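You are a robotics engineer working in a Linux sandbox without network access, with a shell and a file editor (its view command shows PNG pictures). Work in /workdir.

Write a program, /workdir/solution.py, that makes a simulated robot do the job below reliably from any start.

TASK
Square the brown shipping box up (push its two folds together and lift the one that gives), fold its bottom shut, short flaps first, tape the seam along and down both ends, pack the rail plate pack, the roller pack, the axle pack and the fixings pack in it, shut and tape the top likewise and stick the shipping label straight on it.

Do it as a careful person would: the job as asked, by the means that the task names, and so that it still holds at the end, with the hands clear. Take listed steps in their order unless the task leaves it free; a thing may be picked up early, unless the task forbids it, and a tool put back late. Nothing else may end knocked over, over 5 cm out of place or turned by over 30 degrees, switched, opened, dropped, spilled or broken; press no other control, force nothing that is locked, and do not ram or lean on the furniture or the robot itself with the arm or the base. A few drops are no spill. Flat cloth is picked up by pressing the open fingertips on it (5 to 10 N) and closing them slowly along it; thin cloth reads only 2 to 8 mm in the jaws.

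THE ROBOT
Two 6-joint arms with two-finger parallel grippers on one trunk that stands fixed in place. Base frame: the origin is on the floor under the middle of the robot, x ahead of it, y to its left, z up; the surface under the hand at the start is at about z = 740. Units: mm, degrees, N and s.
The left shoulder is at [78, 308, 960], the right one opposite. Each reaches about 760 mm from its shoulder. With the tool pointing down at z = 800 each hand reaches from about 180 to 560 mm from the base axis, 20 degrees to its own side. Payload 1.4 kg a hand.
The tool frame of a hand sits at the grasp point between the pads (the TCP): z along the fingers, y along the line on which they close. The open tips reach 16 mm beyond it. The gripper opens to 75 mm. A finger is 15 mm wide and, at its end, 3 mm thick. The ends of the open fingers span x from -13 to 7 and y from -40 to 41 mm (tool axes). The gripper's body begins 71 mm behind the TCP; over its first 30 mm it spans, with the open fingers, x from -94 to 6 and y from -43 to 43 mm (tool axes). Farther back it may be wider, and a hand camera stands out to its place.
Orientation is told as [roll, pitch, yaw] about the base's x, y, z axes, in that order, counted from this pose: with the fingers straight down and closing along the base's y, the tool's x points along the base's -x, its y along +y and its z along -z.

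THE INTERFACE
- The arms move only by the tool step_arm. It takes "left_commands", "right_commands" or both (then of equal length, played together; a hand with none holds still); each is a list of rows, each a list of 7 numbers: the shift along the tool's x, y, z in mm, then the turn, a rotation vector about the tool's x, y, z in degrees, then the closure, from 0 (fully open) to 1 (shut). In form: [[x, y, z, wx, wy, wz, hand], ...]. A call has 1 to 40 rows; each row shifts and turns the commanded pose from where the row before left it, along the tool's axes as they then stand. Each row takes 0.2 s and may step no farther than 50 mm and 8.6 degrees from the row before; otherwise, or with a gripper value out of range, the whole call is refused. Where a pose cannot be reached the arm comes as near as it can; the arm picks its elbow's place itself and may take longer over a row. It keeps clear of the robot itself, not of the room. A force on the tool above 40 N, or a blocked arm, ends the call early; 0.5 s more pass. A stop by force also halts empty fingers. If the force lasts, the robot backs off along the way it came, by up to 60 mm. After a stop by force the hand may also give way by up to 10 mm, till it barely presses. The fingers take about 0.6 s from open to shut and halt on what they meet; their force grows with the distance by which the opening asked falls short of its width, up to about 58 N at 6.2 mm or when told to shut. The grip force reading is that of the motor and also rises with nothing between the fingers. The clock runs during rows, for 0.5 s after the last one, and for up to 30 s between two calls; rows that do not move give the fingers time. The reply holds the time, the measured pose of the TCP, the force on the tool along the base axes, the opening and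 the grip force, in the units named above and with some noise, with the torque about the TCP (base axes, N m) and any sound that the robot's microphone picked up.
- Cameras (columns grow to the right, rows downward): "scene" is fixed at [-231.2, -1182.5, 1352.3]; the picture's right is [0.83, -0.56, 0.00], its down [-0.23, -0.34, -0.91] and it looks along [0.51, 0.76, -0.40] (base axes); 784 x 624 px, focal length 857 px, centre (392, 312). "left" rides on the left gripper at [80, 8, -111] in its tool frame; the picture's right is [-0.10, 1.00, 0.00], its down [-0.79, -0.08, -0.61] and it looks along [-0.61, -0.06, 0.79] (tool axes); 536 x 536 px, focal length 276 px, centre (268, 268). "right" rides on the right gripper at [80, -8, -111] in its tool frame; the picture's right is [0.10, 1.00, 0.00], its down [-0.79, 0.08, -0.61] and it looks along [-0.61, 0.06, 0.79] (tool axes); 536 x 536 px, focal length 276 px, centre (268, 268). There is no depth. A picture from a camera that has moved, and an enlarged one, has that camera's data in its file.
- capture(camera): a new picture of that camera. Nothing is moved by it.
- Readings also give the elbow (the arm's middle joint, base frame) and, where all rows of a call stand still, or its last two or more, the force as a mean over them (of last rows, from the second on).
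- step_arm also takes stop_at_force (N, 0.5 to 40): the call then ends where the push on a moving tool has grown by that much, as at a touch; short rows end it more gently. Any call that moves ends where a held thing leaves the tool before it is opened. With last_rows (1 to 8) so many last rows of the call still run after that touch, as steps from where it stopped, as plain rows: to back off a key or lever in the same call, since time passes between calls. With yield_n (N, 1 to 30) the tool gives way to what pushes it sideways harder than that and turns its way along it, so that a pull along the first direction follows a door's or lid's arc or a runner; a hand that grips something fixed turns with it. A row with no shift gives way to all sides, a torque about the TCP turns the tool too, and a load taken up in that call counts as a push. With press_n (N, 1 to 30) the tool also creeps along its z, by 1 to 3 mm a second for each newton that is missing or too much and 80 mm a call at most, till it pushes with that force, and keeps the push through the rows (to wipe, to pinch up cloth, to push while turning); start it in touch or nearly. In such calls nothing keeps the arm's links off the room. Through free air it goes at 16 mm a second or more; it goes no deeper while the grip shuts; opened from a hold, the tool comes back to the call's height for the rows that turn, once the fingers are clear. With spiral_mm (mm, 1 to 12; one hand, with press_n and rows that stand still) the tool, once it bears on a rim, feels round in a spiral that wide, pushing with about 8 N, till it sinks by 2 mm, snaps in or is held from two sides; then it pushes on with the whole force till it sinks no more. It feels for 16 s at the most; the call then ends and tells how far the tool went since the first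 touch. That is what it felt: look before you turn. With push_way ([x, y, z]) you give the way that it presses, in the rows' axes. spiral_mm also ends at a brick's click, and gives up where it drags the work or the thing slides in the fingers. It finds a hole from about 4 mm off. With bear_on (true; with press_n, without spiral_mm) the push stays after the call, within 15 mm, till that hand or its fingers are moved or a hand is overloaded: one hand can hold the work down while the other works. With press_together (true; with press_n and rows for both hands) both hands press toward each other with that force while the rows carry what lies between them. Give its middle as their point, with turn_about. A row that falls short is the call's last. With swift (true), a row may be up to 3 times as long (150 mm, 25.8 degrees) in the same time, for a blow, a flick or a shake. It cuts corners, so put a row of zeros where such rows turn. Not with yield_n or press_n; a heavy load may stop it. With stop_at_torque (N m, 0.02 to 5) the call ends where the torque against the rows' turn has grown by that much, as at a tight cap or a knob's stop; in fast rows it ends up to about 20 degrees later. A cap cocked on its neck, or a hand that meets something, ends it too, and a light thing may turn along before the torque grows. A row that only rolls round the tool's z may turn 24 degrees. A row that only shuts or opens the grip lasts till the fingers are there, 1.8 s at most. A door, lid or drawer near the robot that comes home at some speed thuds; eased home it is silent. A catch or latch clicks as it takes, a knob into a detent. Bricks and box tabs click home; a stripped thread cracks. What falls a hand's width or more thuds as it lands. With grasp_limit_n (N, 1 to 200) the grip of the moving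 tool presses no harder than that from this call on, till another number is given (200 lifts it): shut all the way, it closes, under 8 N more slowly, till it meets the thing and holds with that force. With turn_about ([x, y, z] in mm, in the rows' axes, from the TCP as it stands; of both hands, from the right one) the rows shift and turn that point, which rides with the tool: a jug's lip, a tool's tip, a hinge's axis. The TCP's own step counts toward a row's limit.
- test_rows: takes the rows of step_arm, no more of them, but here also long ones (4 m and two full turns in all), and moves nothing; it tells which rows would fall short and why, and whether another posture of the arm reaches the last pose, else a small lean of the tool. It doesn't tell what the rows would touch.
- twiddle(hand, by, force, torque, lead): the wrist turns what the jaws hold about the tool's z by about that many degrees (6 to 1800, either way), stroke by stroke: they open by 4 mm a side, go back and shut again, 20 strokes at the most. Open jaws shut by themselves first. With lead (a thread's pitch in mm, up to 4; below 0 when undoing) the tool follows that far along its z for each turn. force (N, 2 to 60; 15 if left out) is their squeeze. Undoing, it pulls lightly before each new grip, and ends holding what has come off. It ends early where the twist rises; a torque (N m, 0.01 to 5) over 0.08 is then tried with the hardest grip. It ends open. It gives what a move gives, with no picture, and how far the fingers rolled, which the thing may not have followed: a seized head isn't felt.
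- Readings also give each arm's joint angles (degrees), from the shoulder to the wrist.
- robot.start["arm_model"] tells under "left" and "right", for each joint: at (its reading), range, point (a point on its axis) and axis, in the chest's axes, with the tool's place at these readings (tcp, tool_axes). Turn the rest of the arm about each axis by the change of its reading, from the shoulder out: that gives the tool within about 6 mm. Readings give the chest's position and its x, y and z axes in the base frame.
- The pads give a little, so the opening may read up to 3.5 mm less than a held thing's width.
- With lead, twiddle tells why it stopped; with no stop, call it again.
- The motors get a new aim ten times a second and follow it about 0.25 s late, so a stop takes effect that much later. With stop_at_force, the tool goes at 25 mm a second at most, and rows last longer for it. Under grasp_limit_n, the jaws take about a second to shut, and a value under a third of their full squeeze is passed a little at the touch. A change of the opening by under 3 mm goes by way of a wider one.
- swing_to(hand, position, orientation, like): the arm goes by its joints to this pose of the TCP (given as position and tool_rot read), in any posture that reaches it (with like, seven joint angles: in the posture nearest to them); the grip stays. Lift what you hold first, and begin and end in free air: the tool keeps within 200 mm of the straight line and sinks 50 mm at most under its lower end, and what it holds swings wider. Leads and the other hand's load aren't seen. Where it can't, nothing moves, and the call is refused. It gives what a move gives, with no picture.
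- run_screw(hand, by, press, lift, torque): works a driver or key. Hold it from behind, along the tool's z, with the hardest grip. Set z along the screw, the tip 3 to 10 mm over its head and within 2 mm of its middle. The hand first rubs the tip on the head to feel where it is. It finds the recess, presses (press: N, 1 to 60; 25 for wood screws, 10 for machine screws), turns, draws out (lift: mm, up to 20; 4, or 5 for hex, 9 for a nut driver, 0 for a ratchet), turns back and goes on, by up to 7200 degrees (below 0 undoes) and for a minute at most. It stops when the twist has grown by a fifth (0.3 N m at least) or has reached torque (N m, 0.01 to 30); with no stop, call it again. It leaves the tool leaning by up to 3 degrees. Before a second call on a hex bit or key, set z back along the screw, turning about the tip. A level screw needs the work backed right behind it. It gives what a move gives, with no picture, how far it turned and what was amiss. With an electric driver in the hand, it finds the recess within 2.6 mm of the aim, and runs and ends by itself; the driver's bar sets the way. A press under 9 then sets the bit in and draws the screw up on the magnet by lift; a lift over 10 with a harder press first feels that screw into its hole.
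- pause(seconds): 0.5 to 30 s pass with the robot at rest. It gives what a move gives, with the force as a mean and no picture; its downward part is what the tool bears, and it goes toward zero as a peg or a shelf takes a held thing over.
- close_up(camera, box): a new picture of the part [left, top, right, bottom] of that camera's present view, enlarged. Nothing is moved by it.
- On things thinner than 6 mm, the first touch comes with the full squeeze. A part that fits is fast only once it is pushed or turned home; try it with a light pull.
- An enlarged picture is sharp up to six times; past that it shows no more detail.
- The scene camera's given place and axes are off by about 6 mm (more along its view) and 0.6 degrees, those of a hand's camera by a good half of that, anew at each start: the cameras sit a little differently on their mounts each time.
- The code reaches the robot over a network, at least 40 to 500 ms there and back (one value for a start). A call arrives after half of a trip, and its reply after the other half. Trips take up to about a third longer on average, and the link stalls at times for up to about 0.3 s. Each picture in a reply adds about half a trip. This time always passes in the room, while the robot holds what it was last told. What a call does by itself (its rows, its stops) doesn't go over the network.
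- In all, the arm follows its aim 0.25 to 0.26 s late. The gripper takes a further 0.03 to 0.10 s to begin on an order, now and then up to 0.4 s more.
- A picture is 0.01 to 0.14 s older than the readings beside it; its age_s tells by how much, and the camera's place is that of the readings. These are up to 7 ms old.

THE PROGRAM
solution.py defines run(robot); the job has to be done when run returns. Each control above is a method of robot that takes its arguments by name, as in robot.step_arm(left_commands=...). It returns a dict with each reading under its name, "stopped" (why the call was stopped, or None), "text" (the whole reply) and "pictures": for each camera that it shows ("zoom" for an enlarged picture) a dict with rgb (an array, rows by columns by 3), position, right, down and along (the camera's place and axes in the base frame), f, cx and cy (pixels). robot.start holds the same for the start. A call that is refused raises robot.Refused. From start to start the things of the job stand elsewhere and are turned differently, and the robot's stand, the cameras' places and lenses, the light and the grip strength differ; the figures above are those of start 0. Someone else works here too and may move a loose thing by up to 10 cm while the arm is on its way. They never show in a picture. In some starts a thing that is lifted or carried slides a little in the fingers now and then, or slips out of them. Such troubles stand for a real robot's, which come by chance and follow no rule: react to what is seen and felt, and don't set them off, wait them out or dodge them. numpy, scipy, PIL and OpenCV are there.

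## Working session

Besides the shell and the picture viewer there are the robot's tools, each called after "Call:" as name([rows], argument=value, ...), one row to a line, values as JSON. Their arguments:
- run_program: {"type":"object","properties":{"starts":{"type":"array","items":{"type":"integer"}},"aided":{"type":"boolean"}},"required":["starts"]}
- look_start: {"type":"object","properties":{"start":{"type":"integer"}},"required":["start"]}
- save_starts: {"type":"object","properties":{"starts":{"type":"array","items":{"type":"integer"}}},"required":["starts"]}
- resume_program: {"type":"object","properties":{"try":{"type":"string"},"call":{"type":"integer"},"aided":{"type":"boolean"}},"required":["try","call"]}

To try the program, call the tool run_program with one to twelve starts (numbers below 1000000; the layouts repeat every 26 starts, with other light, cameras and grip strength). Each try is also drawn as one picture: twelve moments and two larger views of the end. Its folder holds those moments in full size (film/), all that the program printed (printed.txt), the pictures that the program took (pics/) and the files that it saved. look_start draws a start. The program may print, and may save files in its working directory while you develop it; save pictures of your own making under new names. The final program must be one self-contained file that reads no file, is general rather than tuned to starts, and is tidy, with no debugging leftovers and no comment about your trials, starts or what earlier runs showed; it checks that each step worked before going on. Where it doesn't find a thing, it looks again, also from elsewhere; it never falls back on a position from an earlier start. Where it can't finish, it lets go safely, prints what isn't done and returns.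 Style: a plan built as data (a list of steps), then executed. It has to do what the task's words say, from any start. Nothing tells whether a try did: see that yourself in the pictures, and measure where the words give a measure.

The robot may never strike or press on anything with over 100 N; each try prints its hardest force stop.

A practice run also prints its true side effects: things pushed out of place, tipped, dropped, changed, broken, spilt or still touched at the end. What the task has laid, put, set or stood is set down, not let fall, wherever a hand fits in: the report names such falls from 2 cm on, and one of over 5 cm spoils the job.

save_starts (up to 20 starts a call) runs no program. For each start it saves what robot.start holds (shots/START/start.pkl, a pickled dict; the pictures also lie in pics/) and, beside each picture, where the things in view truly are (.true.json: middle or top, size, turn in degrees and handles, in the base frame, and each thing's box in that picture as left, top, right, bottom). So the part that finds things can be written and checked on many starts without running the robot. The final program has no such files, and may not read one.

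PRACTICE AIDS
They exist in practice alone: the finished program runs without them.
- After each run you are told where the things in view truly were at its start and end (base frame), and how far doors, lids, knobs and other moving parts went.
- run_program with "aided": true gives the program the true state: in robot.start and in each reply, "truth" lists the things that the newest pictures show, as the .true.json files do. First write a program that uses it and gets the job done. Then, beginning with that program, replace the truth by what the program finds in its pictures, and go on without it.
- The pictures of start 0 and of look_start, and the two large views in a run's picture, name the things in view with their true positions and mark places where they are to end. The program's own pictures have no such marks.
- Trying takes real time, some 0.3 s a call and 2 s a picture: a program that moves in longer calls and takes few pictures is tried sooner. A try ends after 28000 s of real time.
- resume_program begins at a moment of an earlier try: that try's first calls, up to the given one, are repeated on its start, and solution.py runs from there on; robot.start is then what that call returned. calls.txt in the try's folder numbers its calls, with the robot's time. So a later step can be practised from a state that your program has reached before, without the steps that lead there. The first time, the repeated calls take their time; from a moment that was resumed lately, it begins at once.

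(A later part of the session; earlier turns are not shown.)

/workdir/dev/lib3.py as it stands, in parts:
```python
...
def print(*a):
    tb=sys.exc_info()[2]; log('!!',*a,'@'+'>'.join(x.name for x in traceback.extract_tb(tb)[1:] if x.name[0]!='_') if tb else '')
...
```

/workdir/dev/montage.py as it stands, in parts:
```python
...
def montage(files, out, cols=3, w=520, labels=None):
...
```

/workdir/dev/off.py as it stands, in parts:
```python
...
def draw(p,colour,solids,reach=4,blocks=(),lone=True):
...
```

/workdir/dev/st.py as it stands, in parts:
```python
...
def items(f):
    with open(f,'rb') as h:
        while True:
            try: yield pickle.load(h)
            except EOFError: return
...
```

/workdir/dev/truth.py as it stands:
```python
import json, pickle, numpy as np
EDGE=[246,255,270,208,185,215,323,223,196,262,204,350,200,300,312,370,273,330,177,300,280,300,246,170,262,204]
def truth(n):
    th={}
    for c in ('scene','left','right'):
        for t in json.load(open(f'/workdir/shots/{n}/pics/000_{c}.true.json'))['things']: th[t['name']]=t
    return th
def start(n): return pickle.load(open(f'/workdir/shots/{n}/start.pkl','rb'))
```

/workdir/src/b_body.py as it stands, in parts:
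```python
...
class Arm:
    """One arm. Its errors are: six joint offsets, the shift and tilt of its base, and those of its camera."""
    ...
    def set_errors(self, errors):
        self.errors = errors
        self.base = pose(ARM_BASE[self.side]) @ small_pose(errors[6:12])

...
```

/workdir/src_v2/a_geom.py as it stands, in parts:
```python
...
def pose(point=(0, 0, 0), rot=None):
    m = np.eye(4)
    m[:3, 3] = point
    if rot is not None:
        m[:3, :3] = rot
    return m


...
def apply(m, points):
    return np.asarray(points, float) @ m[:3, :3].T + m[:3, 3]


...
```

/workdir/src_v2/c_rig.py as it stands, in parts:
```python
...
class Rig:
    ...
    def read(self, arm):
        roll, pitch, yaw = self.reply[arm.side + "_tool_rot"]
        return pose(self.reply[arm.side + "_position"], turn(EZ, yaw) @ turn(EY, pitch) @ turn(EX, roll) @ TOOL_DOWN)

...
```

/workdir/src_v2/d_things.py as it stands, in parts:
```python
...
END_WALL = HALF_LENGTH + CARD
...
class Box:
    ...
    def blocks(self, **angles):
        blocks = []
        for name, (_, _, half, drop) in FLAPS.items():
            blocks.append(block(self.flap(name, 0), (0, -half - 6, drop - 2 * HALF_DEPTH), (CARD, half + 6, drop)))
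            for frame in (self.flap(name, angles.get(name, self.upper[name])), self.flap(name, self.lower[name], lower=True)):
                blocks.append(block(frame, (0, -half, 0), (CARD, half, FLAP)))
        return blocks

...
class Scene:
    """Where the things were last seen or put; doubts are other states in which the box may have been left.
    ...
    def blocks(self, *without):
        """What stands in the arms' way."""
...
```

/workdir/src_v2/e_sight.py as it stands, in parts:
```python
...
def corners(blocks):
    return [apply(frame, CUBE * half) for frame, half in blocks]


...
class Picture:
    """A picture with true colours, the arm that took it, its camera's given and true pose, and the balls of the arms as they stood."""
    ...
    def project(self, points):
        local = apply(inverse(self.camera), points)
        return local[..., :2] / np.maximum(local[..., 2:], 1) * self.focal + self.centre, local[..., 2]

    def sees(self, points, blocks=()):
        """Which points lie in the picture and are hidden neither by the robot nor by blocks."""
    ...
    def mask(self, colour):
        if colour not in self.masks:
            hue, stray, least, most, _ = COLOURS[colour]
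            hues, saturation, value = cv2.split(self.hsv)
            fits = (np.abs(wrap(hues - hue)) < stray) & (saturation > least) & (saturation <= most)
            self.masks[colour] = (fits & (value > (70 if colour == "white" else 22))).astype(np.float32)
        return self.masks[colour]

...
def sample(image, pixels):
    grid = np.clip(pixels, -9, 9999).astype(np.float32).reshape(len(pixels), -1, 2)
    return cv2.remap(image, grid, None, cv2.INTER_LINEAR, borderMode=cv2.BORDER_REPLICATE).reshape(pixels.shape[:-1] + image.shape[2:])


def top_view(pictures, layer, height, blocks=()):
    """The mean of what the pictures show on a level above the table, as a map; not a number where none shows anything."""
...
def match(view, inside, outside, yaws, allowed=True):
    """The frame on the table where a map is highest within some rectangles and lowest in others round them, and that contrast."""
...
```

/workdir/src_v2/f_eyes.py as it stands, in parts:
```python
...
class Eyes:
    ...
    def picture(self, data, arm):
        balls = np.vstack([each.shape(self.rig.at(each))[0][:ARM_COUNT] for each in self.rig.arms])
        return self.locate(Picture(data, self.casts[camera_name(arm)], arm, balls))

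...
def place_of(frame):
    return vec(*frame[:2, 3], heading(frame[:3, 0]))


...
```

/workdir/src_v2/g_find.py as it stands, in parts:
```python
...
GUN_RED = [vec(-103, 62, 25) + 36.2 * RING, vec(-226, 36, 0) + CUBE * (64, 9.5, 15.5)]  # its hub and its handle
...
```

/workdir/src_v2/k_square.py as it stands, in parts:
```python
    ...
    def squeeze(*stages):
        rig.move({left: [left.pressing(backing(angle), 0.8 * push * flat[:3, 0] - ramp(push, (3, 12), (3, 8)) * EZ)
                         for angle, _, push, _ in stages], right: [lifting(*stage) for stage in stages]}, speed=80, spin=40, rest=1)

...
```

```bash
cd /workdir && cat src/o_label.py dev/lib3.py dev/exp.sh dev/st.py dev/sub.py; ls dev; ls runs/057_start28 runs/057_start28/pics | head -40
```

```text
# ---------------------------------------------------------------- the label

LABEL_PLACE, PINCH = vec(0, -44), 16.0  # its middle on the box's top, and how far the fingertips reach onto it
LABEL_SHAPE = CUBE[::2] * (*LABEL / 2, 0)


def pinch_pose(point, dip, side):
    """The fingers, one above the other, point along x and dip by an angle."""
    return tip_at(point, tool_axes((cos(dip), 0, -sin(dip)), side * EZ))


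def peeling_pose(scene, back, up, side):
    return scene.feeder @ pinch_pose((PINCH - LABEL[0] / 2 - back, 0, LABEL_HEIGHT + up), 22, side)


def laying_pose(box, angle, up, side):
    """The label's free end lies where it is to stick, and the pinched end is raised by an angle."""
    free = LABEL[0] - PINCH
    return box.frame @ pinch_pose((*LABEL_PLACE + (LABEL[0] / 2 - 5 - free * cos(angle), 0), box.top + free * sin(angle) + up), 37, side)


def label_room(job, box, side):
    blocks = job.scene.blocks("box", "label") + box.blocks()
    stages = [peeling_pose(job.scene, *stage, side) for stage in ((45, 8), (0, 0), (-20, 90))] + [laying_pose(box, *stage, side) for stage in ((7, 0), (45, 50))]
    return posture_room(job.rig.left, [(tool, blocks) for tool in stages], 30)


def peel_label(job, side):
    rig, scene, left = job.rig, job.scene, job.rig.left
    last = scene.feeder
    rig.travel(left, peeling_pose(scene, 45, 8, side), scene.blocks(), 30)
    scene.feeder = seek(job, "label", job.eyes.look(apply(last, LABEL_SHAPE + LABEL_HEIGHT * EZ)), find_feeder)
    if strayed(rig.aim[left], peeling_pose(scene, 45, 8, side), 15, 6):
        raise Trouble("the label is no longer where it was")
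    trim = rig.settle(left, peeling_pose(scene, 35, 2, side))
    rig.move({left: trim @ peeling_pose(scene, 0, 0, side)}, speed=50, rest=1)
    rig.grip(left, 200)
    rig.move({left: [trim @ peeling_pose(scene, *stage, side) for stage in ((-3, 15), (-10, 35), (-20, 65), (-20, 100))]}, speed=30, rest=1)
    left.load = Load("label", balls=[(x, -0.25 * z * side, z, 14) for x in (-26, 0, 26) for z in (30, 55, 80, 105)])


def label_in_fingers(job, side):
    """The frame of the label's free end, with x along it."""
    left, third = job.rig.left, LABEL[0] / 3
    pinched = job.rig.at(left) @ inverse(pinch_pose(PINCH * EX, 0, side))

    def joints(numbers):
        frames = [pinched @ flat_pose(*numbers[:4])]
        for bend in (*numbers[4:], 0):
            frames.append(frames[-1] @ pose(third * EX, turn(EY, bend)))
        return frames

    def shape(numbers):
        return [apply(frame, (LABEL_SHAPE + LABEL[0] / 2 * EX) * (1 / 3, 1, 1)) for frame in joints(numbers)[:3]]

    guess = (0, 0, 0, 0, 12, 4)
    numbers, borne, _ = fit(job.eyes.look(np.vstack(shape(guess)), cameras=(None, job.rig.right)), "white", shape, guess, (4, 4, 2, 3, 8, 4), (12, 7, 4, 3))
    if borne < 0.4:
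        raise Trouble("the label is not in the fingers")
    return joints(numbers)[-1]


def stick_label(job):
    """The left hand peels the label off and lays it down from its free end; the right one pins that end, then dabs it all on."""
    rig, scene = job.rig, job.scene
    left, right = rig.arms
    if max(label_room(job, scene.box, side) for side in (1, -1)) < 6:
        carry_box(job, first_with_room(box_places(scene, (380, -200, -62), range(-80, 1, 20), (0, -10, -20)),
                                       lambda place: max(label_room(job, scene.box.moved(place), side) for side in (1, -1)) - 6,
                                       lambda place: plan_carry(job, scene.box, place, False)[2]))
    side = max((1, -1), key=lambda side: min(20 + side, label_room(job, scene.box, side)))

    def dabbing(along, up, *lean):
        return scene.box.frame @ touching(vec(*LABEL_PLACE + (along, 0), scene.box.top + up), EZ, pointing(*lean))

    def dab(along):
        rig.move({right: [dabbing(along, 20, *lean), dabbing(along, 0, *lean), right.pressing(dabbing(along, 0, *lean), -7 * EZ)]}, speed=60, rest=2)

    laying = left.shape(laying_pose(scene.box, 7, 0, side))[0]
    lean = choose(right, lambda *lean: [(dabbing(42, 0, *lean), scene.blocks(), laying), (dabbing(-40, 0, *lean), scene.blocks())],
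                  [(-40, -20, -5), (-10, 10, 30), (-90, -60, 0)])
    rig.travel(right, lookout(right, 1), scene.blocks(), 0)
    peel_label(job, side)
    rig.travel(left, laying_pose(scene.box, 45, 50, side), scene.blocks("label"))
    rig.travel(right, dabbing(95, 80, *lean), scene.blocks("label"))
    box = see_box(job)
    end = inverse(box.frame) @ laying_pose(box, 45, 50, side) @ inverse(rig.aim[left]) @ label_in_fingers(job, side)
    trim = box.frame @ flat_pose(end[0, 3], LABEL_PLACE[1], 0, 0) @ inverse(box.frame @ flat_pose(*end[:2, 3], 0, heading(end[:3, 1]) - 90))
    rig.move({left: [trim @ laying_pose(box, *stage, side) for stage in ((45, 30), (45, 0), (35, 0), (25, 0), (15, 0), (7, 0))]}, speed=35, rest=1)
    dab(42)
    left.load = Load()
    rig.jaws(left, 10)
    rig.move({left: [shifted(rig.aim[left], box.frame[:3, :3] @ way) for way in ((-24, 0, 0), (-59, 0, 18))]}, speed=30)
    rig.travel(left, lookout(left, 1), scene.blocks("label"))
    for last, along in ((42, 0), (0, -40)):
        rig.move({right: [dabbing(last, 0, *lean), dabbing(last, 20, *lean)]})
        dab(along)
    rig.move({right: [dabbing(-40, 0, *lean), dabbing(-40, 60, *lean)]}, rest=1)


def check_label(job):
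    box = see_box(job)
    wanted = box.frame @ pose((*LABEL_PLACE, box.top))
    found = seek(job, "label", job.eyes.look(apply(wanted, LABEL_SHAPE)), lambda pictures: fit_on_table(pictures, "white", [LABEL_SHAPE], wanted, (), (30, 14, 6, 3)))
    if strayed(wanted, found, 30, 8):
        raise Trouble("the label is not straight")




# ---- dev harness
import pickle, time, builtins, sys, traceback
np.set_printoptions(precision=1, suppress=True, linewidth=170)
JOB=[None]; TRUE={}; GAUGE=[np.eye(4)]; T0=time.time(); NPIC=[0]
def now(): return JOB[0].rig.reply['time'] if JOB[0] else 0
def log(*a,f='log.txt'):
    for name in {f,'moves.txt'}:
        with open(name,'a') as h: builtins.print('%.0f'%now(),*a,file=h)
def print(*a):
    tb=sys.exc_info()[2]; log('!!',*a,'@'+'>'.join(x.name for x in traceback.extract_tb(tb)[1:] if x.name[0]!='_') if tb else '')
I=lambda v: ','.join('%d' % round(x) for x in v)
def things(t):
    if isinstance(t, dict): t = t.get('things', t)
    return {x['name'].replace('brown shipping box ', ''): x for x in t or []}
def note_truth(r):
    for k,v in things(r.get('truth')).items(): TRUE[k]=dict(v,at=now())
def fresh(k): return k in TRUE and TRUE[k]['at']>=now()-.01
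def true_state():
    t=TRUE; g=lambda k: '%d'%t[k]['now'] if fresh(k) and 'now' in t[k] else '?'
    w=g('left wall') if g('left wall')!='?' else g('right wall')
    fl=lambda e: '/'.join(g('%s %s flap'%(k,e)) for k in ('left','right','back','front'))
    return 'W%s b%s t%s'%(w,fl('bottom'),fl('top')) if t else ''
def true_middle():
    t=TRUE
    for a,b in (('left wall','right wall'),('brown shipping box','back wall')):
        if fresh(a) and fresh(b):
            yaw=heading(np.subtract(t['right wall']['centre'],t['left wall']['centre'])) if a=='left wall' else t['brown shipping box']['yaw']
            return flat_pose(*np.add(t[a]['centre'],t[b]['centre'])/2,wrap(yaw+80,180)-80)
def true_frame(k): return flat_pose(*TRUE[k]['centre'],TRUE[k]['yaw']) if fresh(k) else None
def err(mine,true,per=360):
    if true is None or mine is None: return ''
    d=place_of(GAUGE[0]@mine)-place_of(true); return 'err %s'%I([d[0],d[1],wrap(d[2],per)])
def plain(o):
    if isinstance(o,np.ndarray): return ('np',o.tolist())
    if isinstance(o,(Box,Scene,Load)): return (type(o).__name__,plain(o.__dict__))
    if isinstance(o,Picture): return ('Picture',plain(dict(index=o.index,cast=o.cast,camera=o.camera,balls=o.balls.round(1),side=camera_name(o.arm),errors=o.arm.errors if o.arm else 0)))
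    if isinstance(o,dict): return {k:plain(v) for k,v in o.items()}
    if isinstance(o,(list,tuple)): return [plain(v) for v in o]
    return o.item() if isinstance(o,np.generic) else o
def unplain(o):
    if isinstance(o,tuple):
        if o[0]=='np': return np.array(o[1])
        if o[0]=='Picture': return load_picture(unplain(o[1]))
        x=object.__new__(globals()[o[0]]); x.__dict__.update(unplain(o[1])); return x
    if isinstance(o,dict): return {k:unplain(v) for k,v in o.items()}
    return [unplain(v) for v in o] if isinstance(o,list) else o
def record(f,*item):
    with open(f,'ab') as h: pickle.dump((now(),*plain(item)),h)
def save_state(job):
    g=job.rig; record('state.pkl',[[g.command[A],g.aim[A],g.squeeze[A],A.opening,A.load,A.errors] for A in g.arms],job.scene,job.eyes.casts,job.eyes.errors,GAUGE[0])
def restore(robot,st):
    if not all(k in (robot.start.get('pictures') or {}) for k in ('scene','left','right')): robot.start['pictures']={k:robot.capture(camera=k)['pictures'][k] for k in ('scene','left','right')}; NPIC[0]=3
    job=Job(robot); g=job.rig; arms,job.scene,job.eyes.casts,job.eyes.errors,GAUGE[0]=unplain(list(st[1:]))
    for k,v in Scene().__dict__.items(): job.scene.__dict__.setdefault(k,v)
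    for A,(c,a,s,o,l,e) in zip(g.arms,arms): g.command[A],g.aim[A],g.squeeze[A],A.opening,A.load=c,a,s,o,l; A.set_errors(e)
    return job
def hook(owner,name):
    def deco(f):
        old=getattr(owner,name) if owner else globals()[name]
        def _w(*a,**k): return f(old,*a,**k)
        setattr(owner,name,_w) if owner else globals().__setitem__(name,_w)
    return deco
@hook(Job,'__init__')
def _h(old,job,robot): old(job,robot); JOB[0]=job; note_truth(robot.start)
@hook(Job,'manages')
def _h(old,job,action,*a):
    log('==',action.__name__,*a,'(%d)'%(time.time()-T0))
    try: return old(job,action,*a)
    except Exception: log('CRASH',traceback.format_exc()[-900:]); raise
@hook(Picture,'balance')
def _h(old,p,cast): old(p,cast); p.cast=np.array(cast)
@hook(Eyes,'shoot')
def _h(old,eyes,*a):
    robot=eyes.rig.robot
    class Spy:
        def __getattr__(s,k):
            def call(**kw): r=getattr(robot,k)(**kw); note_truth(r); return r
            return call
    eyes.rig.robot=Spy()
    try: p=old(eyes,*a)
    finally: eyes.rig.robot=robot
    p.index=NPIC[0]; NPIC[0]+=1; return p
@hook(Rig,'move')
def _h(old,g,paths,*a,**k):
    f=sys._getframe(2); tag=f.f_code.co_name[:9]
    try: old(g,paths,*a,**k)
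    finally:
        note_truth(g.reply); job=JOB[0]; save_state(job); s=job.scene; F=s.box.frame if s.box is not None else np.eye(4)
        if tag in('square_bo','squeeze'): F=s.box.base
        snd=[l for l in g.reply['text'].splitlines() if 'heard' in l.lower()]; m=true_middle()
        full=true_state().split()+([I([*(inverse(GAUGE[0])@m)[:3,3],place_of(m)[2]])] if m is not None else []); st=' '.join(w for w in full if w not in getattr(log,'st',())); log.st=full
        log(tag,*['%s %s F%s'%(A.side[0].upper(),I(apply(inverse(F),g.tip(A) if A.load.name!='gun' else (g.at(A)@inverse(A.load.grip))[:3,3])),I(F[:3,:3].T@g.force(A))) for A in paths],'| '+st if st else '',*snd,f='moves.txt')
        if any(w in ' '.join(snd) for w in ('thud','crack')): log('!! sound',tag,*snd)
LAST=[None]
@hook(None,'fit')
def _h(old,*a,**k): LAST[0]=r=old(*a,**k); return r
Q=lambda: 'q%.2f/%.1f'%(LAST[0][1],max(LAST[0][2][:3]))
@hook(None,'calibrate')
def _h(old,eyes,pictures):
    record('vision.pkl','calibrate',pictures); F=old(eyes,pictures); T=true_frame('brown shipping box')
    if F is not None and T is not None: GAUGE[0]=pose(level(apply(T,85*EX)-apply(F,85*EX)))
    log('calibrated',Q(),I(GAUGE[0][:2,3]),*[I(a.errors[3:7]) for a in eyes.rig.arms]); return F
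def finder(name,say):
    @hook(None,name)
    def _h(old,*a):
        record('vision.pkl',name,*a); r=old(*a); log(' ',name[5:] if 'find' in name else name,len(a[0]) if isinstance(a[0],list) else '',*(['NONE',Q(),[x for x in a if isinstance(x,str)]] if r is None else say(r,*a))); return r
finder('find_pack',lambda r,p,name,*a:(name[:4],I(place_of(r)),err(r,true_frame(name+' pack'),180),Q()))
finder('find_gun',lambda r,*a:(I(place_of(r)),err(r@pose((-139,52,0)),true_frame('red tape gun')),Q()))
finder('find_feeder',lambda r,*a:(I(place_of(r)),err(r@pose(rot=turn(EZ,-90)),true_frame('shipping label')),Q()))
finder('find_box',lambda r,*a:('T%d'%r.turns,I(place_of(r.frame)),'s%d'%r.skew,I(r.upper.values()),err(r.frame,true_middle()),Q(),true_state()))
finder('find_in_hand',lambda r,p,name,s,grip:(name[:4],I(r[:3,3]-grip[:3,3]),I(to_rotvec(grip[:3,:3].T@r[:3,:3]))))
finder('taped',lambda r,*a:(r,))
@hook(None,'find_board')
def _h(old,table,flat): r=old(table,flat); log('  board',I(place_of(r)),'edges',I(find_table_edges(table))); return r
@hook(None,'choose')
def _h(old,arm,*a,**k):
    p,r=best_posture(arm,*a,**k); log('  choose',arm.side,round(r),I(p),f='log.txt' if r<5 else 'moves.txt')
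    if r<-8: raise Trouble("the %s arm has no room for this" % arm.side)
    return p
def steps(job,first,last=99):
    for text,*step in PLAN[first:last]:
        if not job.gets_through(*step): log('!! FAILED',text); return False
    log('DONE'); return True
#!/bin/bash
# usage: dev/exp.sh [TRY TIME] < extra code   (when resuming: defines ST and prints the call number)
cd /workdir; cat > dev/cur_exp.py; ( cat src/[a-z]_*.py dev/lib3.py; [ -n "$1" ] && python3 dev/st.py $1 $2; cat dev/cur_exp.py ) > solution.py; python3 -c "import solution" && echo built
import sys,pickle
def items(f):
    with open(f,'rb') as h:
        while True:
            try: yield pickle.load(h)
            except EOFError: return
if __name__=='__main__':
    d='/workdir/runs/'+sys.argv[1]; st=[s for s in items(d+'/state.pkl') if s[0]<=float(sys.argv[2])+.5][-1]; print('ST='+repr(st))
    print('call',[l.split()[:3] for l in open(d+'/calls.txt') if l.split()[0].isdigit() and abs(float(l.split()[1])-st[0])<.11],file=sys.stderr)
def sub(f,*pairs):
    f='/workdir/'+f; s=open(f).read()
    for a,b in pairs:
        assert a in s,(f,a); s=s.replace(a,b)
    open(f,'w').write(s)
def cut(f,a,b,new):
    """replace from marker a up to (not including) marker b (None = end)"""
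    f='/workdir/'+f; s=open(f).read(); i=s.index(a); j=len(s) if b is None else s.index(b,i+1)
    open(f,'w').write(s[:i]+new+s[j:])
cal.py
cur_exp.py
dry.py
exp.sh
fl.py
fl2.py
fl3.py
fl4.py
gun.py
gun2.py
gun3.py
lib0.py
lib1.py
lib2.py
lib3.py
mock.py
montage.py
off.py
qt.py
scan.py
show.sh
sq.py
st.py
st.sh
sub.py
truth.py
vis.py
runs/057_start28:
calls.txt
film
film.png
log.txt
moves.txt
pics
printed.txt
solution.py
state.pkl
vision.pkl

runs/057_start28/pics:
000_left.json
000_left.png
000_right.json
000_right.png
000_scene.json
000_scene.png
005_scene.json
005_scene.png
007_left.json
007_left.png
010_left.json
010_left.png
013_left.json
013_left.png
015_left.json
015_left.png
018_left.json
018_left.png
020_left.json
020_left.png
023_left.json
023_left.png
025_right.json
025_right.png
028_right.json
028_right.png
031_right.json
```

```bash
cd /workdir && cat dev/off.py dev/montage.py && cat runs/057_start28/pics/007_left.json && ls runs/057_start28/pics | tail -12 && head -30 runs/057_start39/log.txt
```

```text
exec(open('/workdir/dev/scan.py').read())
from montage import montage
def load_survey(path):
    D,TR,st=pickle.load(open(path,'rb'))
    robot=NS(start=st,pause=lambda **k:D[0]['before']); g=Rig(robot); eyes=Eyes(g); views=[]
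    for d in D:
        g.reply={**d['before'],**d['reply']}; A={'left':g.left,'right':g.right}.get(d['cam'])
        views.append(eyes.picture(d['data'],A))
    return g,eyes,views,TR,D
def draw(p,colour,solids,reach=4,blocks=(),lone=True):
    im=np.clip(p.rgb[...,::-1],0,255).astype(np.uint8).copy()
    o=Outline(p,colour,solids,reach,blocks,lone)
    for s in solids:
        uv,d=p.project(s)
        if d.min()>20: cv2.polylines(im,[cv2.convexHull(np.int32(uv*16))],True,(255,255,0),1,cv2.LINE_AA,4)
    for e in o.edges[:len(o.scale)]: cv2.circle(im,(int(round(e[0])),int(round(e[1]))),1,(0,0,255),-1)
    return im

def ready(n):
    g,eyes,views,TR,D=load_survey(f'runs/056_start{n}/survey.pkl')
    try:
        E,eyes.errors,F,eyes.casts=pickle.load(open(f'tmp/cal{n}.pkl','rb'))
        for a,e in zip(g.arms,E): a.set_errors(e)
        for p in views: eyes.locate(p); p.balance(eyes.casts[camera_name(p.arm)])
    except Exception:
        F=calibrate(eyes,views); pickle.dump(([a.errors for a in g.arms],eyes.errors,F,eyes.casts),open(f'tmp/cal{n}.pkl','wb'))
    return g,eyes,views,TR,F
import sys, cv2, numpy as np
def montage(files, out, cols=3, w=520, labels=None):
    ims=[]
    for i,f in enumerate(files):
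        im=cv2.imread(f) if isinstance(f,str) else f
        s=w/im.shape[1]
        im=cv2.resize(im,(w,int(round(im.shape[0]*s))),interpolation=cv2.INTER_AREA if s<1 else cv2.INTER_CUBIC)
        t=labels[i] if labels else (f.split('/')[-1] if isinstance(f,str) else str(i))
        cv2.putText(im,t,(4,16),cv2.FONT_HERSHEY_SIMPLEX,0.5,(0,0,0),3)
        cv2.putText(im,t,(4,16),cv2.FONT_HERSHEY_SIMPLEX,0.5,(0,255,255),1)
        ims.append(im)
    h=max(i.shape[0] for i in ims)
    ims=[np.pad(i,((0,h-i.shape[0]),(0,0),(0,0))) for i in ims]
    while len(ims)%cols: ims.append(np.zeros_like(ims[0]))
    rows=[np.hstack(ims[i:i+cols]) for i in range(0,len(ims),cols)]
    cv2.imwrite(out,np.vstack(rows))
if __name__=='__main__':
    montage(sys.argv[4:],sys.argv[1],int(sys.argv[2]),int(sys.argv[3]))
{"position": [533.6, 94.3, 1023.8], "right": [0.6512, -0.6549, 0.3835], "down": [-0.4726, 0.0455, 0.8801], "along": [-0.5938, -0.7544, -0.2799], "f": 276.5, "cx": 268.0, "cy": 268.0, "age_s": 0.049}214_zoom.json
214_zoom.png
215_zoom.json
215_zoom.png
216_zoom.json
216_zoom.png
217_scene.json
217_scene.png
218_left.json
218_left.png
219_right.json
219_right.png
1 == survey (1)
65 calibrated q0.92/5.1 4,-1 3,-1,0,12 -1,1,0,-2
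65   board 732,-184,-3 edges 312,548
65   feeder 16 682,112,-3 err -2,0,1 q0.97/0.9
65   gun 16 750,-569,-7  q0.92/0.8
65   pack 16 rail 488,110,-1 err 1,1,0 q0.75/0.5
65   pack 16 roll 406,212,97 err 0,1,-1 q0.64/1.0
65   pack 16 axle 543,337,179 err -1,3,-1 q0.62/1.7
65   pack 16 fixi 440,375,116 err 0,1,-1 q0.63/1.8
65 == clear_work_place (107)
84   pack 2 rail 488,109,-1 err 0,-1,0 q0.89/0.8
95   in_hand  rail -4,0,2 0,0,0
102   pack 2 rail 459,281,157 err 0,1,0 q0.87/0.7
102 == square_box (164)
109   box 3 T0 456,-179,-105 s88 0,0,0,0 err 1,1,0 q0.94/0.6 W2 b0/0/0/? t0/0/0/?
133 !! Trouble: stopped in row 3 (left hand): the force on the tool passed its limit at 40 N (the readings are from after the stop); the commanded pose is now the measured one @square_box>move
133 == let_go (222)
135 !! Trouble: stopped in row 4 (left hand): the force on the tool passed its limit at 40 N (the readings are from after the stop); the commanded pose is now the measured one @let_go>move
135 == let_go (225)
145 == look_again (241)
145   box 3 T0 465,-149,-104 s45 0,0,1,2 err 1,1,0 q0.28/1.2 W44 b0/0/0/? t?/0/0/?
145   gun 3 751,-569,-6  q0.88/1.5
145   pack 3 rail 462,281,157 err 3,1,0 q0.72/0.8
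145   pack 3 roll 408,210,99 err 2,0,1 q0.94/1.4
145   pack 3 axle 548,335,0 err 3,1,0 q0.61/1.7
145   pack 3 fixi 444,375,117 err 3,1,0 q0.72/1.7
145 == square_box (247)
156   box 3 T0 466,-147,-104 s45 0,-1,0,4 err 2,3,0 q0.69/0.6 W44 b0/0/0/? t0/0/0/?
204   box 3 T0 468,-96,-106 s5 2,-1,0,1 err 1,2,0 q0.76/0.7 W86 b0/0/?/? t0/0/0/?
204 == turn_box 1 (354)
```

```bash
cd /workdir && cat dev/dry.py dev/scan.py | head -120
```

```text
# kinematic dry run of the whole plan with perfect sight: python3 dev/dry.py LAYOUT...
exec(open('/workdir/dev/scan.py').read())
import traceback,os
_p=Arm.pressing; NOTES=[]
def pressing(a,tool,*x,**k):
    T=_p(a,tool,*x,**k); v=a.shape(T)[1]
    if v<0: NOTES.append(('press-'+a.side[0],round(v),sys._getframe(1).f_code.co_name))
    return tool
Arm.pressing=pressing; Arm.against_load=lambda a,t,g:t
_b=best_posture
def best_posture(*a,**k):
    Arm.pressing=_p
    try: return _b(*a,**k)
    finally: Arm.pressing=pressing
def choose(arm,*a,**k):
    p,r=best_posture(arm,*a,**k)
    if r<6: NOTES.append(('choose-'+arm.side[0],round(r),sys._getframe(1).f_code.co_name))
    return p
class Mock:
    class Refused(Exception): pass
    def __init__(s):
        s.r=dict(text='',stopped=None,time=0.); s.A={k:Arm(k) for k in SIDES}; s.T={k:s.A[k].read_pose(lookout(s.A[k])) for k in SIDES}; s.job=None
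        for k in SIDES: s.r.update({k+'_width':0,k+'_finger_force':0,k+'_wrist_force':[0,0,0]})
    def step_arm(s,left_commands=None,right_commands=None,**kw):
        g=s.job.rig; f=sys._getframe(2); tag=f.f_code.co_name+':%d'%f.f_lineno*0
        if f.f_code.co_name in('travel','settle','jaws','grip','roll'): f=f.f_back
        tag=f.f_code.co_name
        for i in range(len(left_commands or right_commands)):
            s.r['time']+=.2
            for k,rows in (('left',left_commands),('right',right_commands)):
                if rows: r=rows[i]; s.T[k]=s.T[k]@small_pose(r[:6]); s.r[k+'_width']=75*(1-r[6])
            if i%2: continue
            sh={A.side:A.shape(A.true_pose(s.T[A.side])) for A in g.arms}
            bl=s.job.scene.blocks(*[A.load.name for A in g.arms],'label','box' if tag in('carry_box','square_box','bend','push_long_flap','squeeze') else '')
            for k,v in (('reach-l',sh['left'][1]),('reach-r',sh['right'][1]),('arms',between(sh['left'][0][:ARM_COUNT],sh['right'][0])),*[('hit-'+k[0],clearances(sh[k][0][FINGER_COUNT:ARM_COUNT],bl).min()) for k in SIDES],
                        *[('load-'+k[0],clearances(sh[k][0],s.job.scene.fixtures()).min()) for k in SIDES]):
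                if v<0: NOTES.append((k,round(v),tag))
        s.r['time']+=.7
        return s.pause(0)
    def pause(s,seconds):
        s.r['time']+=seconds
        for k in SIDES:
            s.r[k+'_position']=list(s.T[k][:3,3]); s.r[k+'_tool_rot']=list(Rotation.from_matrix(s.T[k][:3,:3]@TOOL_DOWN).as_euler('xyz',degrees=True))
        return dict(s.r)
see_pack=see_gun=check_pack_in_hand=check_gun_in_hand=check_label=lambda *a:None
see_box=lambda job,*a:job.scene.box
seek=lambda job,*a:job.scene.feeder
taped=fit_on_table=lambda *a,**k:True
views=lambda *a:[0]
label_in_fingers=lambda job,side: job.rig.at(job.rig.left)@inverse(pinch_pose(PINCH*EX,0,side))@pose(114*EX)
_g=Rig.grip
def grip(g,arm,f):
    _g(g,arm,f); l=sys._getframe(1).f_locals; arm.opening=l.get('width',22 if 'side' not in l else 2)-2; return arm.opening
Rig.grip=grip
_r=Stroke.roll
def roll(s,*st,**k):
    p=_r(s,*st,**k)
    return p-(10*(p[2]>s.scene.box.top+8 and p[0]>130),0,5*(p[0]<-145))
Stroke.roll=roll
def dry_job(n):
    m=Mock(); job=m.job=NS(rig=Rig(m),scene=layout(n).scene,eyes=NS(shoot=lambda *a:0,look=lambda *a:0)); return job
def dry_step(job,text,f,*a):
    NOTES.clear(); t=time.time(); t0=job.rig.reply['time']; err=''
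    try: f(job,*a)
    except Trouble as e: err='TROUBLE %s @%s'%(e,[x.name for x in traceback.extract_tb(e.__traceback__)][-3:])
    w={}
    for k,v,tag in NOTES: w[k+'@'+tag]=min(v,w.get(k+'@'+tag,99))
    return w,err,job.rig.reply['time']-t0,time.time()-t
if __name__=='__main__' and 'dry' in sys.argv[0]:
  for n in map(int,sys.argv[1:]):
    job=dry_job(n); T=time.time(); places=[]
    for text,*step in PLAN[1:]:
        w,err,st,ct=dry_step(job,text,*step); b=tuple(int(v) for v in place_of(job.scene.box.frame).round())
        if b not in places[-1:]: places.append(b)
        if w or err or os.environ.get('V'): print(' ',n,text[:24],w,err,*(['%d+%ds'%(st,ct)] if os.environ.get('V') else []))
        if err: break
    print(n,'sim %d cpu %d'%(job.rig.reply['time'],time.time()-T),*places,flush=True)
import sys,glob,time; sys.path.insert(0,'/workdir/dev')
exec(''.join(open(f).read() for f in sorted(glob.glob('/workdir/src/*.py'))))
from truth import *
np.set_printoptions(precision=1,suppress=True,linewidth=170)
from types import SimpleNamespace as NS
def fake():
    l,r=Arm('left'),Arm('right'); return NS(rig=NS(arms=(l,r),left=l,right=r),scene=Scene())
def layout(n):
    j=fake(); t=truth(n); s=j.scene; s.left_edge=392
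    if 'brown shipping box' in t: b=t['brown shipping box']; s.flat=flat_pose(*b['centre'][:2],740,b['yaw'])
    else: b=t['brown shipping box inside']; s.flat=flat_pose(*b['top'][:2],740,b['yaw'])@pose((0,45,0))
    b=t['shipping label']; s.feeder=flat_pose(*b['centre'][:2],740,b['yaw']+90)
    s.packs={k:flat_pose(*t[k+' pack']['centre'],t[k+' pack']['yaw']) for k in PACKS}
    lo=min([apply(s.flat,[(u,-136,0) for u in(-120,290)])[:,0].min()]+[apply(F,CUBE*PACKS[k]/2)[:,0].min() for k,F in s.packs.items()]); s.front_edge=lo-10
    s.board=flat_pose(apply(s.flat,[(u,136,0) for u in(-120,290)])[:,0].max()+40,apply(s.flat,(85,0,0))[1]+60,740,-3)
    s.gun=flat_pose(*(apply(s.flat,(290,0,0))[:2]+(190,-170)),769,5)
    s.box=tube(s.flat,0); s.gun_home=s.gun; s.board[0,3]=max(s.board[0,3],*[F[0,3]+75 for F in s.packs.values() if F[1,3]<-30],0)
    s.board[1,3]=min(s.board[1,3],s.feeder[1,3]-290) if s.feeder[0,3]+90>s.board[0,3] else s.board[1,3]
    return j
```

```bash
cd /workdir && cat > dev/v.py <<'EOF'
# offline replay of the finders: exec(open('dev/v.py').read()); for t,name,args in vcalls('057_start28','find_gun'): ...
exec(open('/workdir/dev/off.py').read())
import json,os,pickle
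from st import items
RUN=[None]
def load_picture(d):
    fs=sorted((f for f in glob.glob('/workdir/runs/%s/pics/*.png'%RUN[0]) if '/000_' not in f),key=lambda f:int(os.path.basename(f).split('_')[0])); f=fs[d['index']]
    data=json.load(open(f[:-3]+'json')); data['rgb']=cv2.imread(f)[...,::-1].copy()
    arm=None
    if d['side']!='scene': arm=Arm(d['side']); arm.set_errors(d['errors'])
    p=Picture(data,d['cast'],arm,d['balls']); p.camera=d['camera']; p.file=f; return p
def unplain(o):
    if isinstance(o,tuple):
        if o[0]=='np': return np.array(o[1])
        if o[0]=='Picture': return load_picture(unplain(o[1]))
        x=object.__new__(globals()[o[0]]); x.__dict__.update(unplain(o[1])); return x
    if isinstance(o,dict): return {k:unplain(v) for k,v in o.items()}
    return [unplain(v) for v in o] if isinstance(o,list) else o
def vcalls(run,name=None,t0=0,t1=1e9):
    RUN[0]=run
    for it in items('/workdir/runs/%s/vision.pkl'%run):
        if (name is None or it[1]==name) and t0-.5<=it[0]<=t1+.5: RUN[0]=run; yield it[0],it[1],unplain(list(it[2:]))
def state(run,t):
    st=[s for s in items('/workdir/runs/%s/state.pkl'%run) if s[0]<=t+.5][-1]
    arms,scene,casts,errors,gauge=unplain(list(st[1:]))
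    for k,v in Scene().__dict__.items(): scene.__dict__.setdefault(k,v)
    g=object.__new__(Rig); g.left,g.right=g.arms=Arm('left'),Arm('right'); g.command,g.aim,g.squeeze={},{},{}
    for A,(c,a,s,o,l,e) in zip(g.arms,arms): g.command[A],g.aim[A],g.squeeze[A],A.opening,A.load=c,a,s,o,l; A.set_errors(e)
    g.at=lambda A:g.aim[A]
    return NS(rig=g,scene=scene,time=st[0])
def show(ims,cols=3,w=520,labels=None,out='tmp/m1.png'): montage(ims,'/workdir/'+out,cols,w,labels)
I=lambda v: ','.join('%d' % round(x) for x in v)
EOF
cat > tmp/a.py <<'EOF'
exec(open('dev/v.py').read())
ims=[];lab=[]
for run,t in (('057_start28',416),('057_start39',352),('057_start39',384)):
    _,_,(pics,blocks)=next(vcalls(run,'find_gun',t,t))
    j=state(run,t)
    view = top_view(pics, lambda picture: picture.mask("gun"), 48, blocks)
    frame, c = match(view, [(43, -8, 109, 56), (-110, -12, 18, 12)], [(20, -30, 132, 78), (-130, -40, 30, 40)], range(-180, 180, 8))
    print(run,t,place_of(frame@pose((180,-36,0))),c,place_of(j.scene.gun))
    for p in pics: ims.append(draw(p,'gun',[apply(j.scene.gun,s) for s in GUN_RED],4,blocks))
    ims+=[np.zeros((10,10,3),np.uint8)]*(3-len(pics))
show(ims,3,430)
EOF
python3 tmp/a.py
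```

```text
057_start28 416 [ 456.6 -563.4  -76. ] 0.8040246 [ 593.7 -440.4   40. ]
057_start39 352 [ 557.5 -549.1 -124. ] 0.82893133 [ 750.6 -569.1   -6.3]
057_start39 384 [ 402.1 -524.1 -108. ] 0.8381089 [ 593.7 -440.4   40. ]
```

View /workdir/tmp/m1.png

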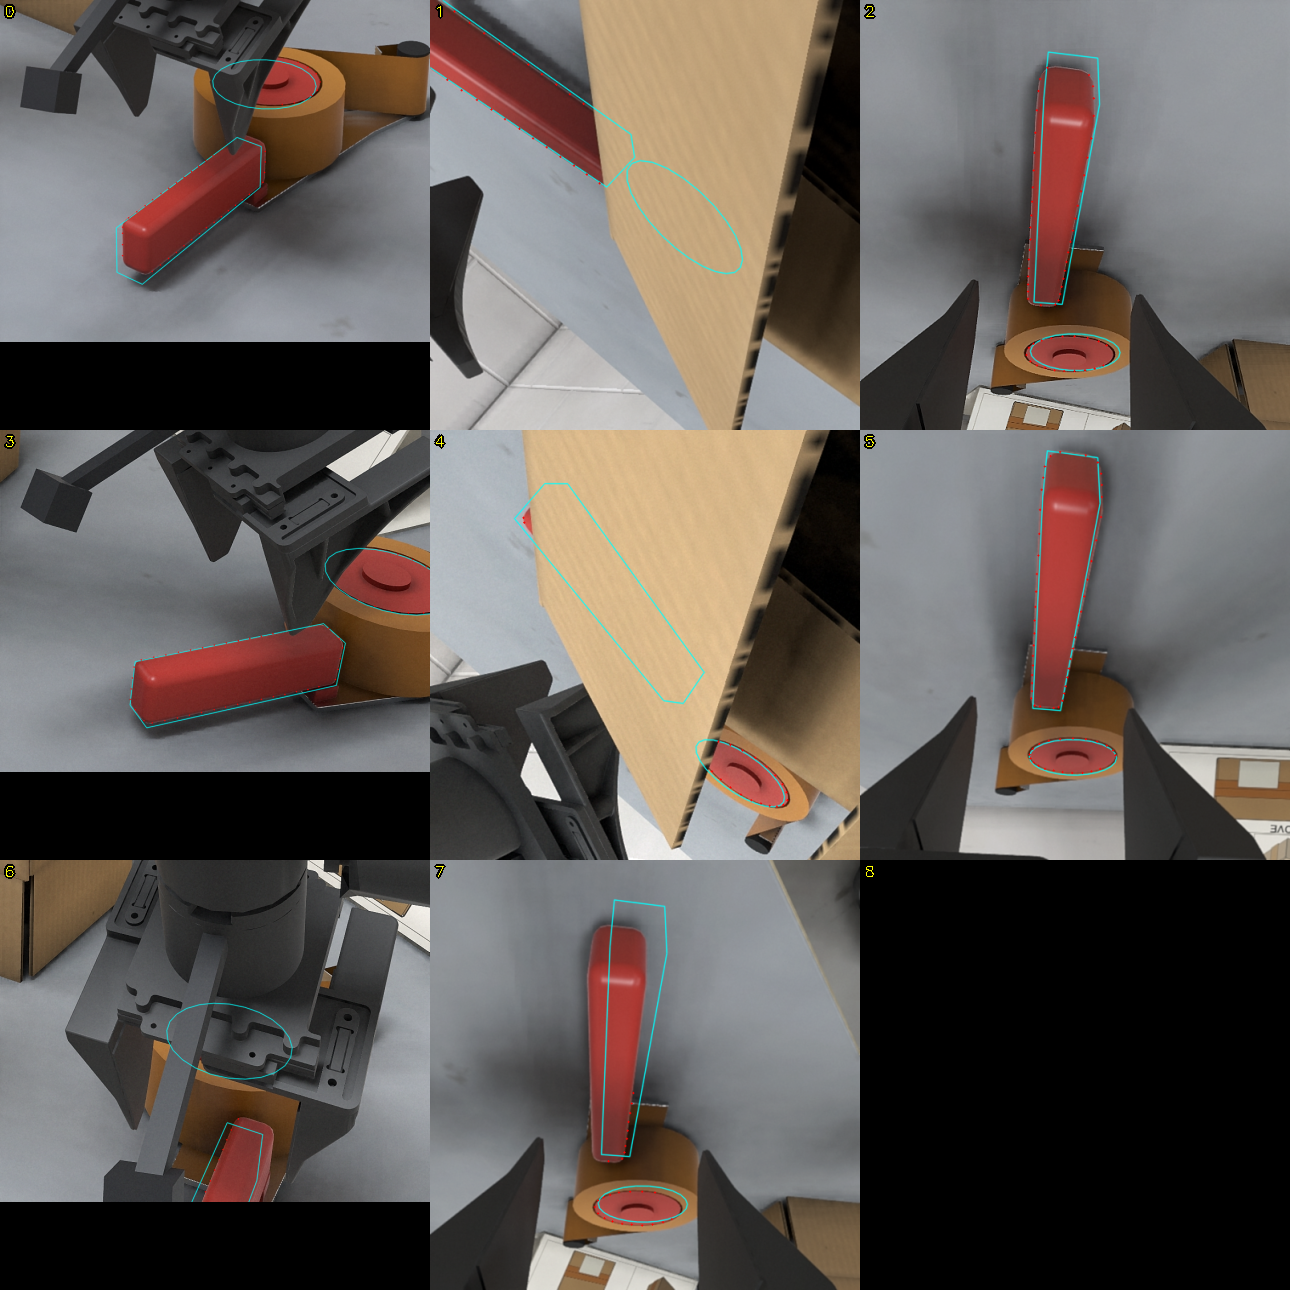

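```bash
cd /workdir
cat > tmp/a.py <<'EOF'
exec(open('dev/v.py').read())
ims=[];lab=[]
_,_,(pics,blocks)=next(vcalls('057_start39','find_gun',438,438))
ims+=[cv2.imread(pics[0].file)[150:500,250:700],cv2.imread(pics[2].file)]
ims.append(cv2.imread(sorted(glob.glob('runs/049_start2/film/*'))[-3]))
_,_,(pics,box)=next(vcalls('057_start48','taped',474,474))
for p in pics[:1]+pics[1:3]+pics[4:6]+pics[7:8]:
    im=np.clip(p.rgb[...,::-1],0,255).astype(np.uint8).copy()
    uv,_=p.project(np.vstack(corners(box.blocks()))); lo=np.maximum(uv.min(0)-10,0).astype(int); hi=np.minimum(uv.max(0)+10,p.size).astype(int)
    s=max(hi-lo); im=np.pad(im,((0,500),(0,500),(0,0)))[lo[1]:lo[1]+s,lo[0]:lo[0]+s]
    if im.size: ims.append(im)
    stretches = [[(u * end, v, box.top + 1) for u in range(10, 115, 8) for v in (-9, 9)] for end in (1, -1)]
    stretches += [[((END_WALL + 1) * end, v, box.top - down) for down in range(8, 36, 4) for v in (-6, 6)] for end in (1, -1)]
    stretches += [[(u * end, v, box.top + 1) for u in range(10, 115, 8) for v in (-50, 50)] for end in (1, )]
    stretches += [[((END_WALL + 1) * end, v, box.top - down) for down in range(8, 36, 4) for v in (-50, 50)] for end in (1, -1)]
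    o=[]
    for st in stretches:
        P=apply(box.frame,st); v=sample(p.hsv,p.project(P)[0])[p.sees(P,box.blocks())]
        o.append(I(np.median(v,0)*(1,100,1)) if len(v)>5 else '-')
    print(p.file[-13:],o)
show(ims,3,430)
EOF
python3 tmp/a.py; grep -n "^1[0-3][0-9] " runs/057_start39/moves.txt | tail -32 | cut -c1-200
```

```text
282_scene.png ['32,63,186', '33,69,184', '27,41,136', '-', '36,38,176', '33,43,107', '-']
/283_left.png ['-', '-', '-', '-', '35,39,184', '-', '33,41,93']
284_right.png ['31,68,155', '-', '-', '-', '33,40,135', '-', '-']
/288_left.png ['30,56,177', '31,63,177', '-', '30,63,109', '34,40,168', '-', '33,43,96']
289_right.png ['30,66,136', '30,70,128', '-', '-', '33,42,134', '-', '-']
/293_left.png ['38,58,187', '38,60,187', '-', '32,78,105', '39,32,187', '-', '33,42,100']
40:101 jaws L -446,-115,6 F1,0,-1 
41:102 set_pack_ L -447,-114,57 F0,0,0 
42:102   pack 2 rail 459,281,157 err 0,1,0 q0.87/0.7
43:102 == square_box (164)
44:102   choose left 11 3,8
45:102   choose right 7 0,12,0,0
46:106 travel L -229,-6,45 F-1,-4,-1 | b0/?/0/0 t0/?/0/0
47:109 travel R 223,2,65 F1,0,1 | b0/0/0/? t0/0/0/?
48:109   box 3 T0 456,-179,-105 s88 0,0,0,0 err 1,1,0 q0.94/0.6 W2 b0/0/0/? t0/0/0/?
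49:112 square_bo L -127,1,7 F-1,-1,0 R 301,2,3 F0,0,1 | b0/0/0/0 t0/0/?/?
50:115 squeeze L -120,-1,0 F-15,1,7 R 274,1,26 F16,1,0 | W10 459,-170,758,-105
51:118 squeeze L -126,-1,0 F-5,3,5 R 231,5,119 F4,1,1 | W46 467,-147,805,-105
52:120 squeeze L -127,-1,0 F-3,-2,4 R 96,7,158 F1,-1,0 | W97 486,-80,830,-104
53:124 squeeze L -128,-1,0 F-2,-2,3 R 113,11,158 F1,0,1 | W96 b0/0/?/0 t0/0/0/? 482,-82,830,-105
54:126 squeeze L -127,-1,0 F-3,-2,4 R 130,7,139 F0,0,2 | t0/0/?/0 479,-81,830,-106
55:127 square_bo L -118,-2,13 F-1,-7,1 | W101 477,-86,835,-106
56:128 square_bo L -99,-9,6 F0,1,-2 R 148,3,131 F-1,0,1 | W102 470,-99,830,-104
57:129 square_bo R 130,-1,123 F1,-1,3 | W104 471,-96,830,-104
58:132 square_bo L -260,28,105 F6,-14,-5 | W103 b0/0/?/? t0/0/0/? 472,-95,826,-105
59:133 square_bo R 129,1,123 F-1,2,1 | 473,-93,826,-104
60:133 !! Trouble: stopped in row 3 (left hand): the force on the tool passed its limit at 40 N (the readings are from after the stop); the commanded pose is now the measured one @square_box>move
61:133 == let_go (222)
62:135 let_go L -257,-5,3 F1,-2,0 R 126,1,123 F0,0,1 | b0/0/0/?
63:135 !! Trouble: stopped in row 4 (left hand): the force on the tool passed its limit at 40 N (the readings are from after the stop); the commanded pose is now the measured one @let_go>move
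64:135 == let_go (225)
65:136 let_go L -257,-1,7 F-1,4,0 R 126,1,123 F-1,1,1 | b0/0/?/?
66:139 travel L -329,-211,359 F-1,2,2 | W102 b?/0/0/0 t?/0/0/0 473,-92,826,-104
```

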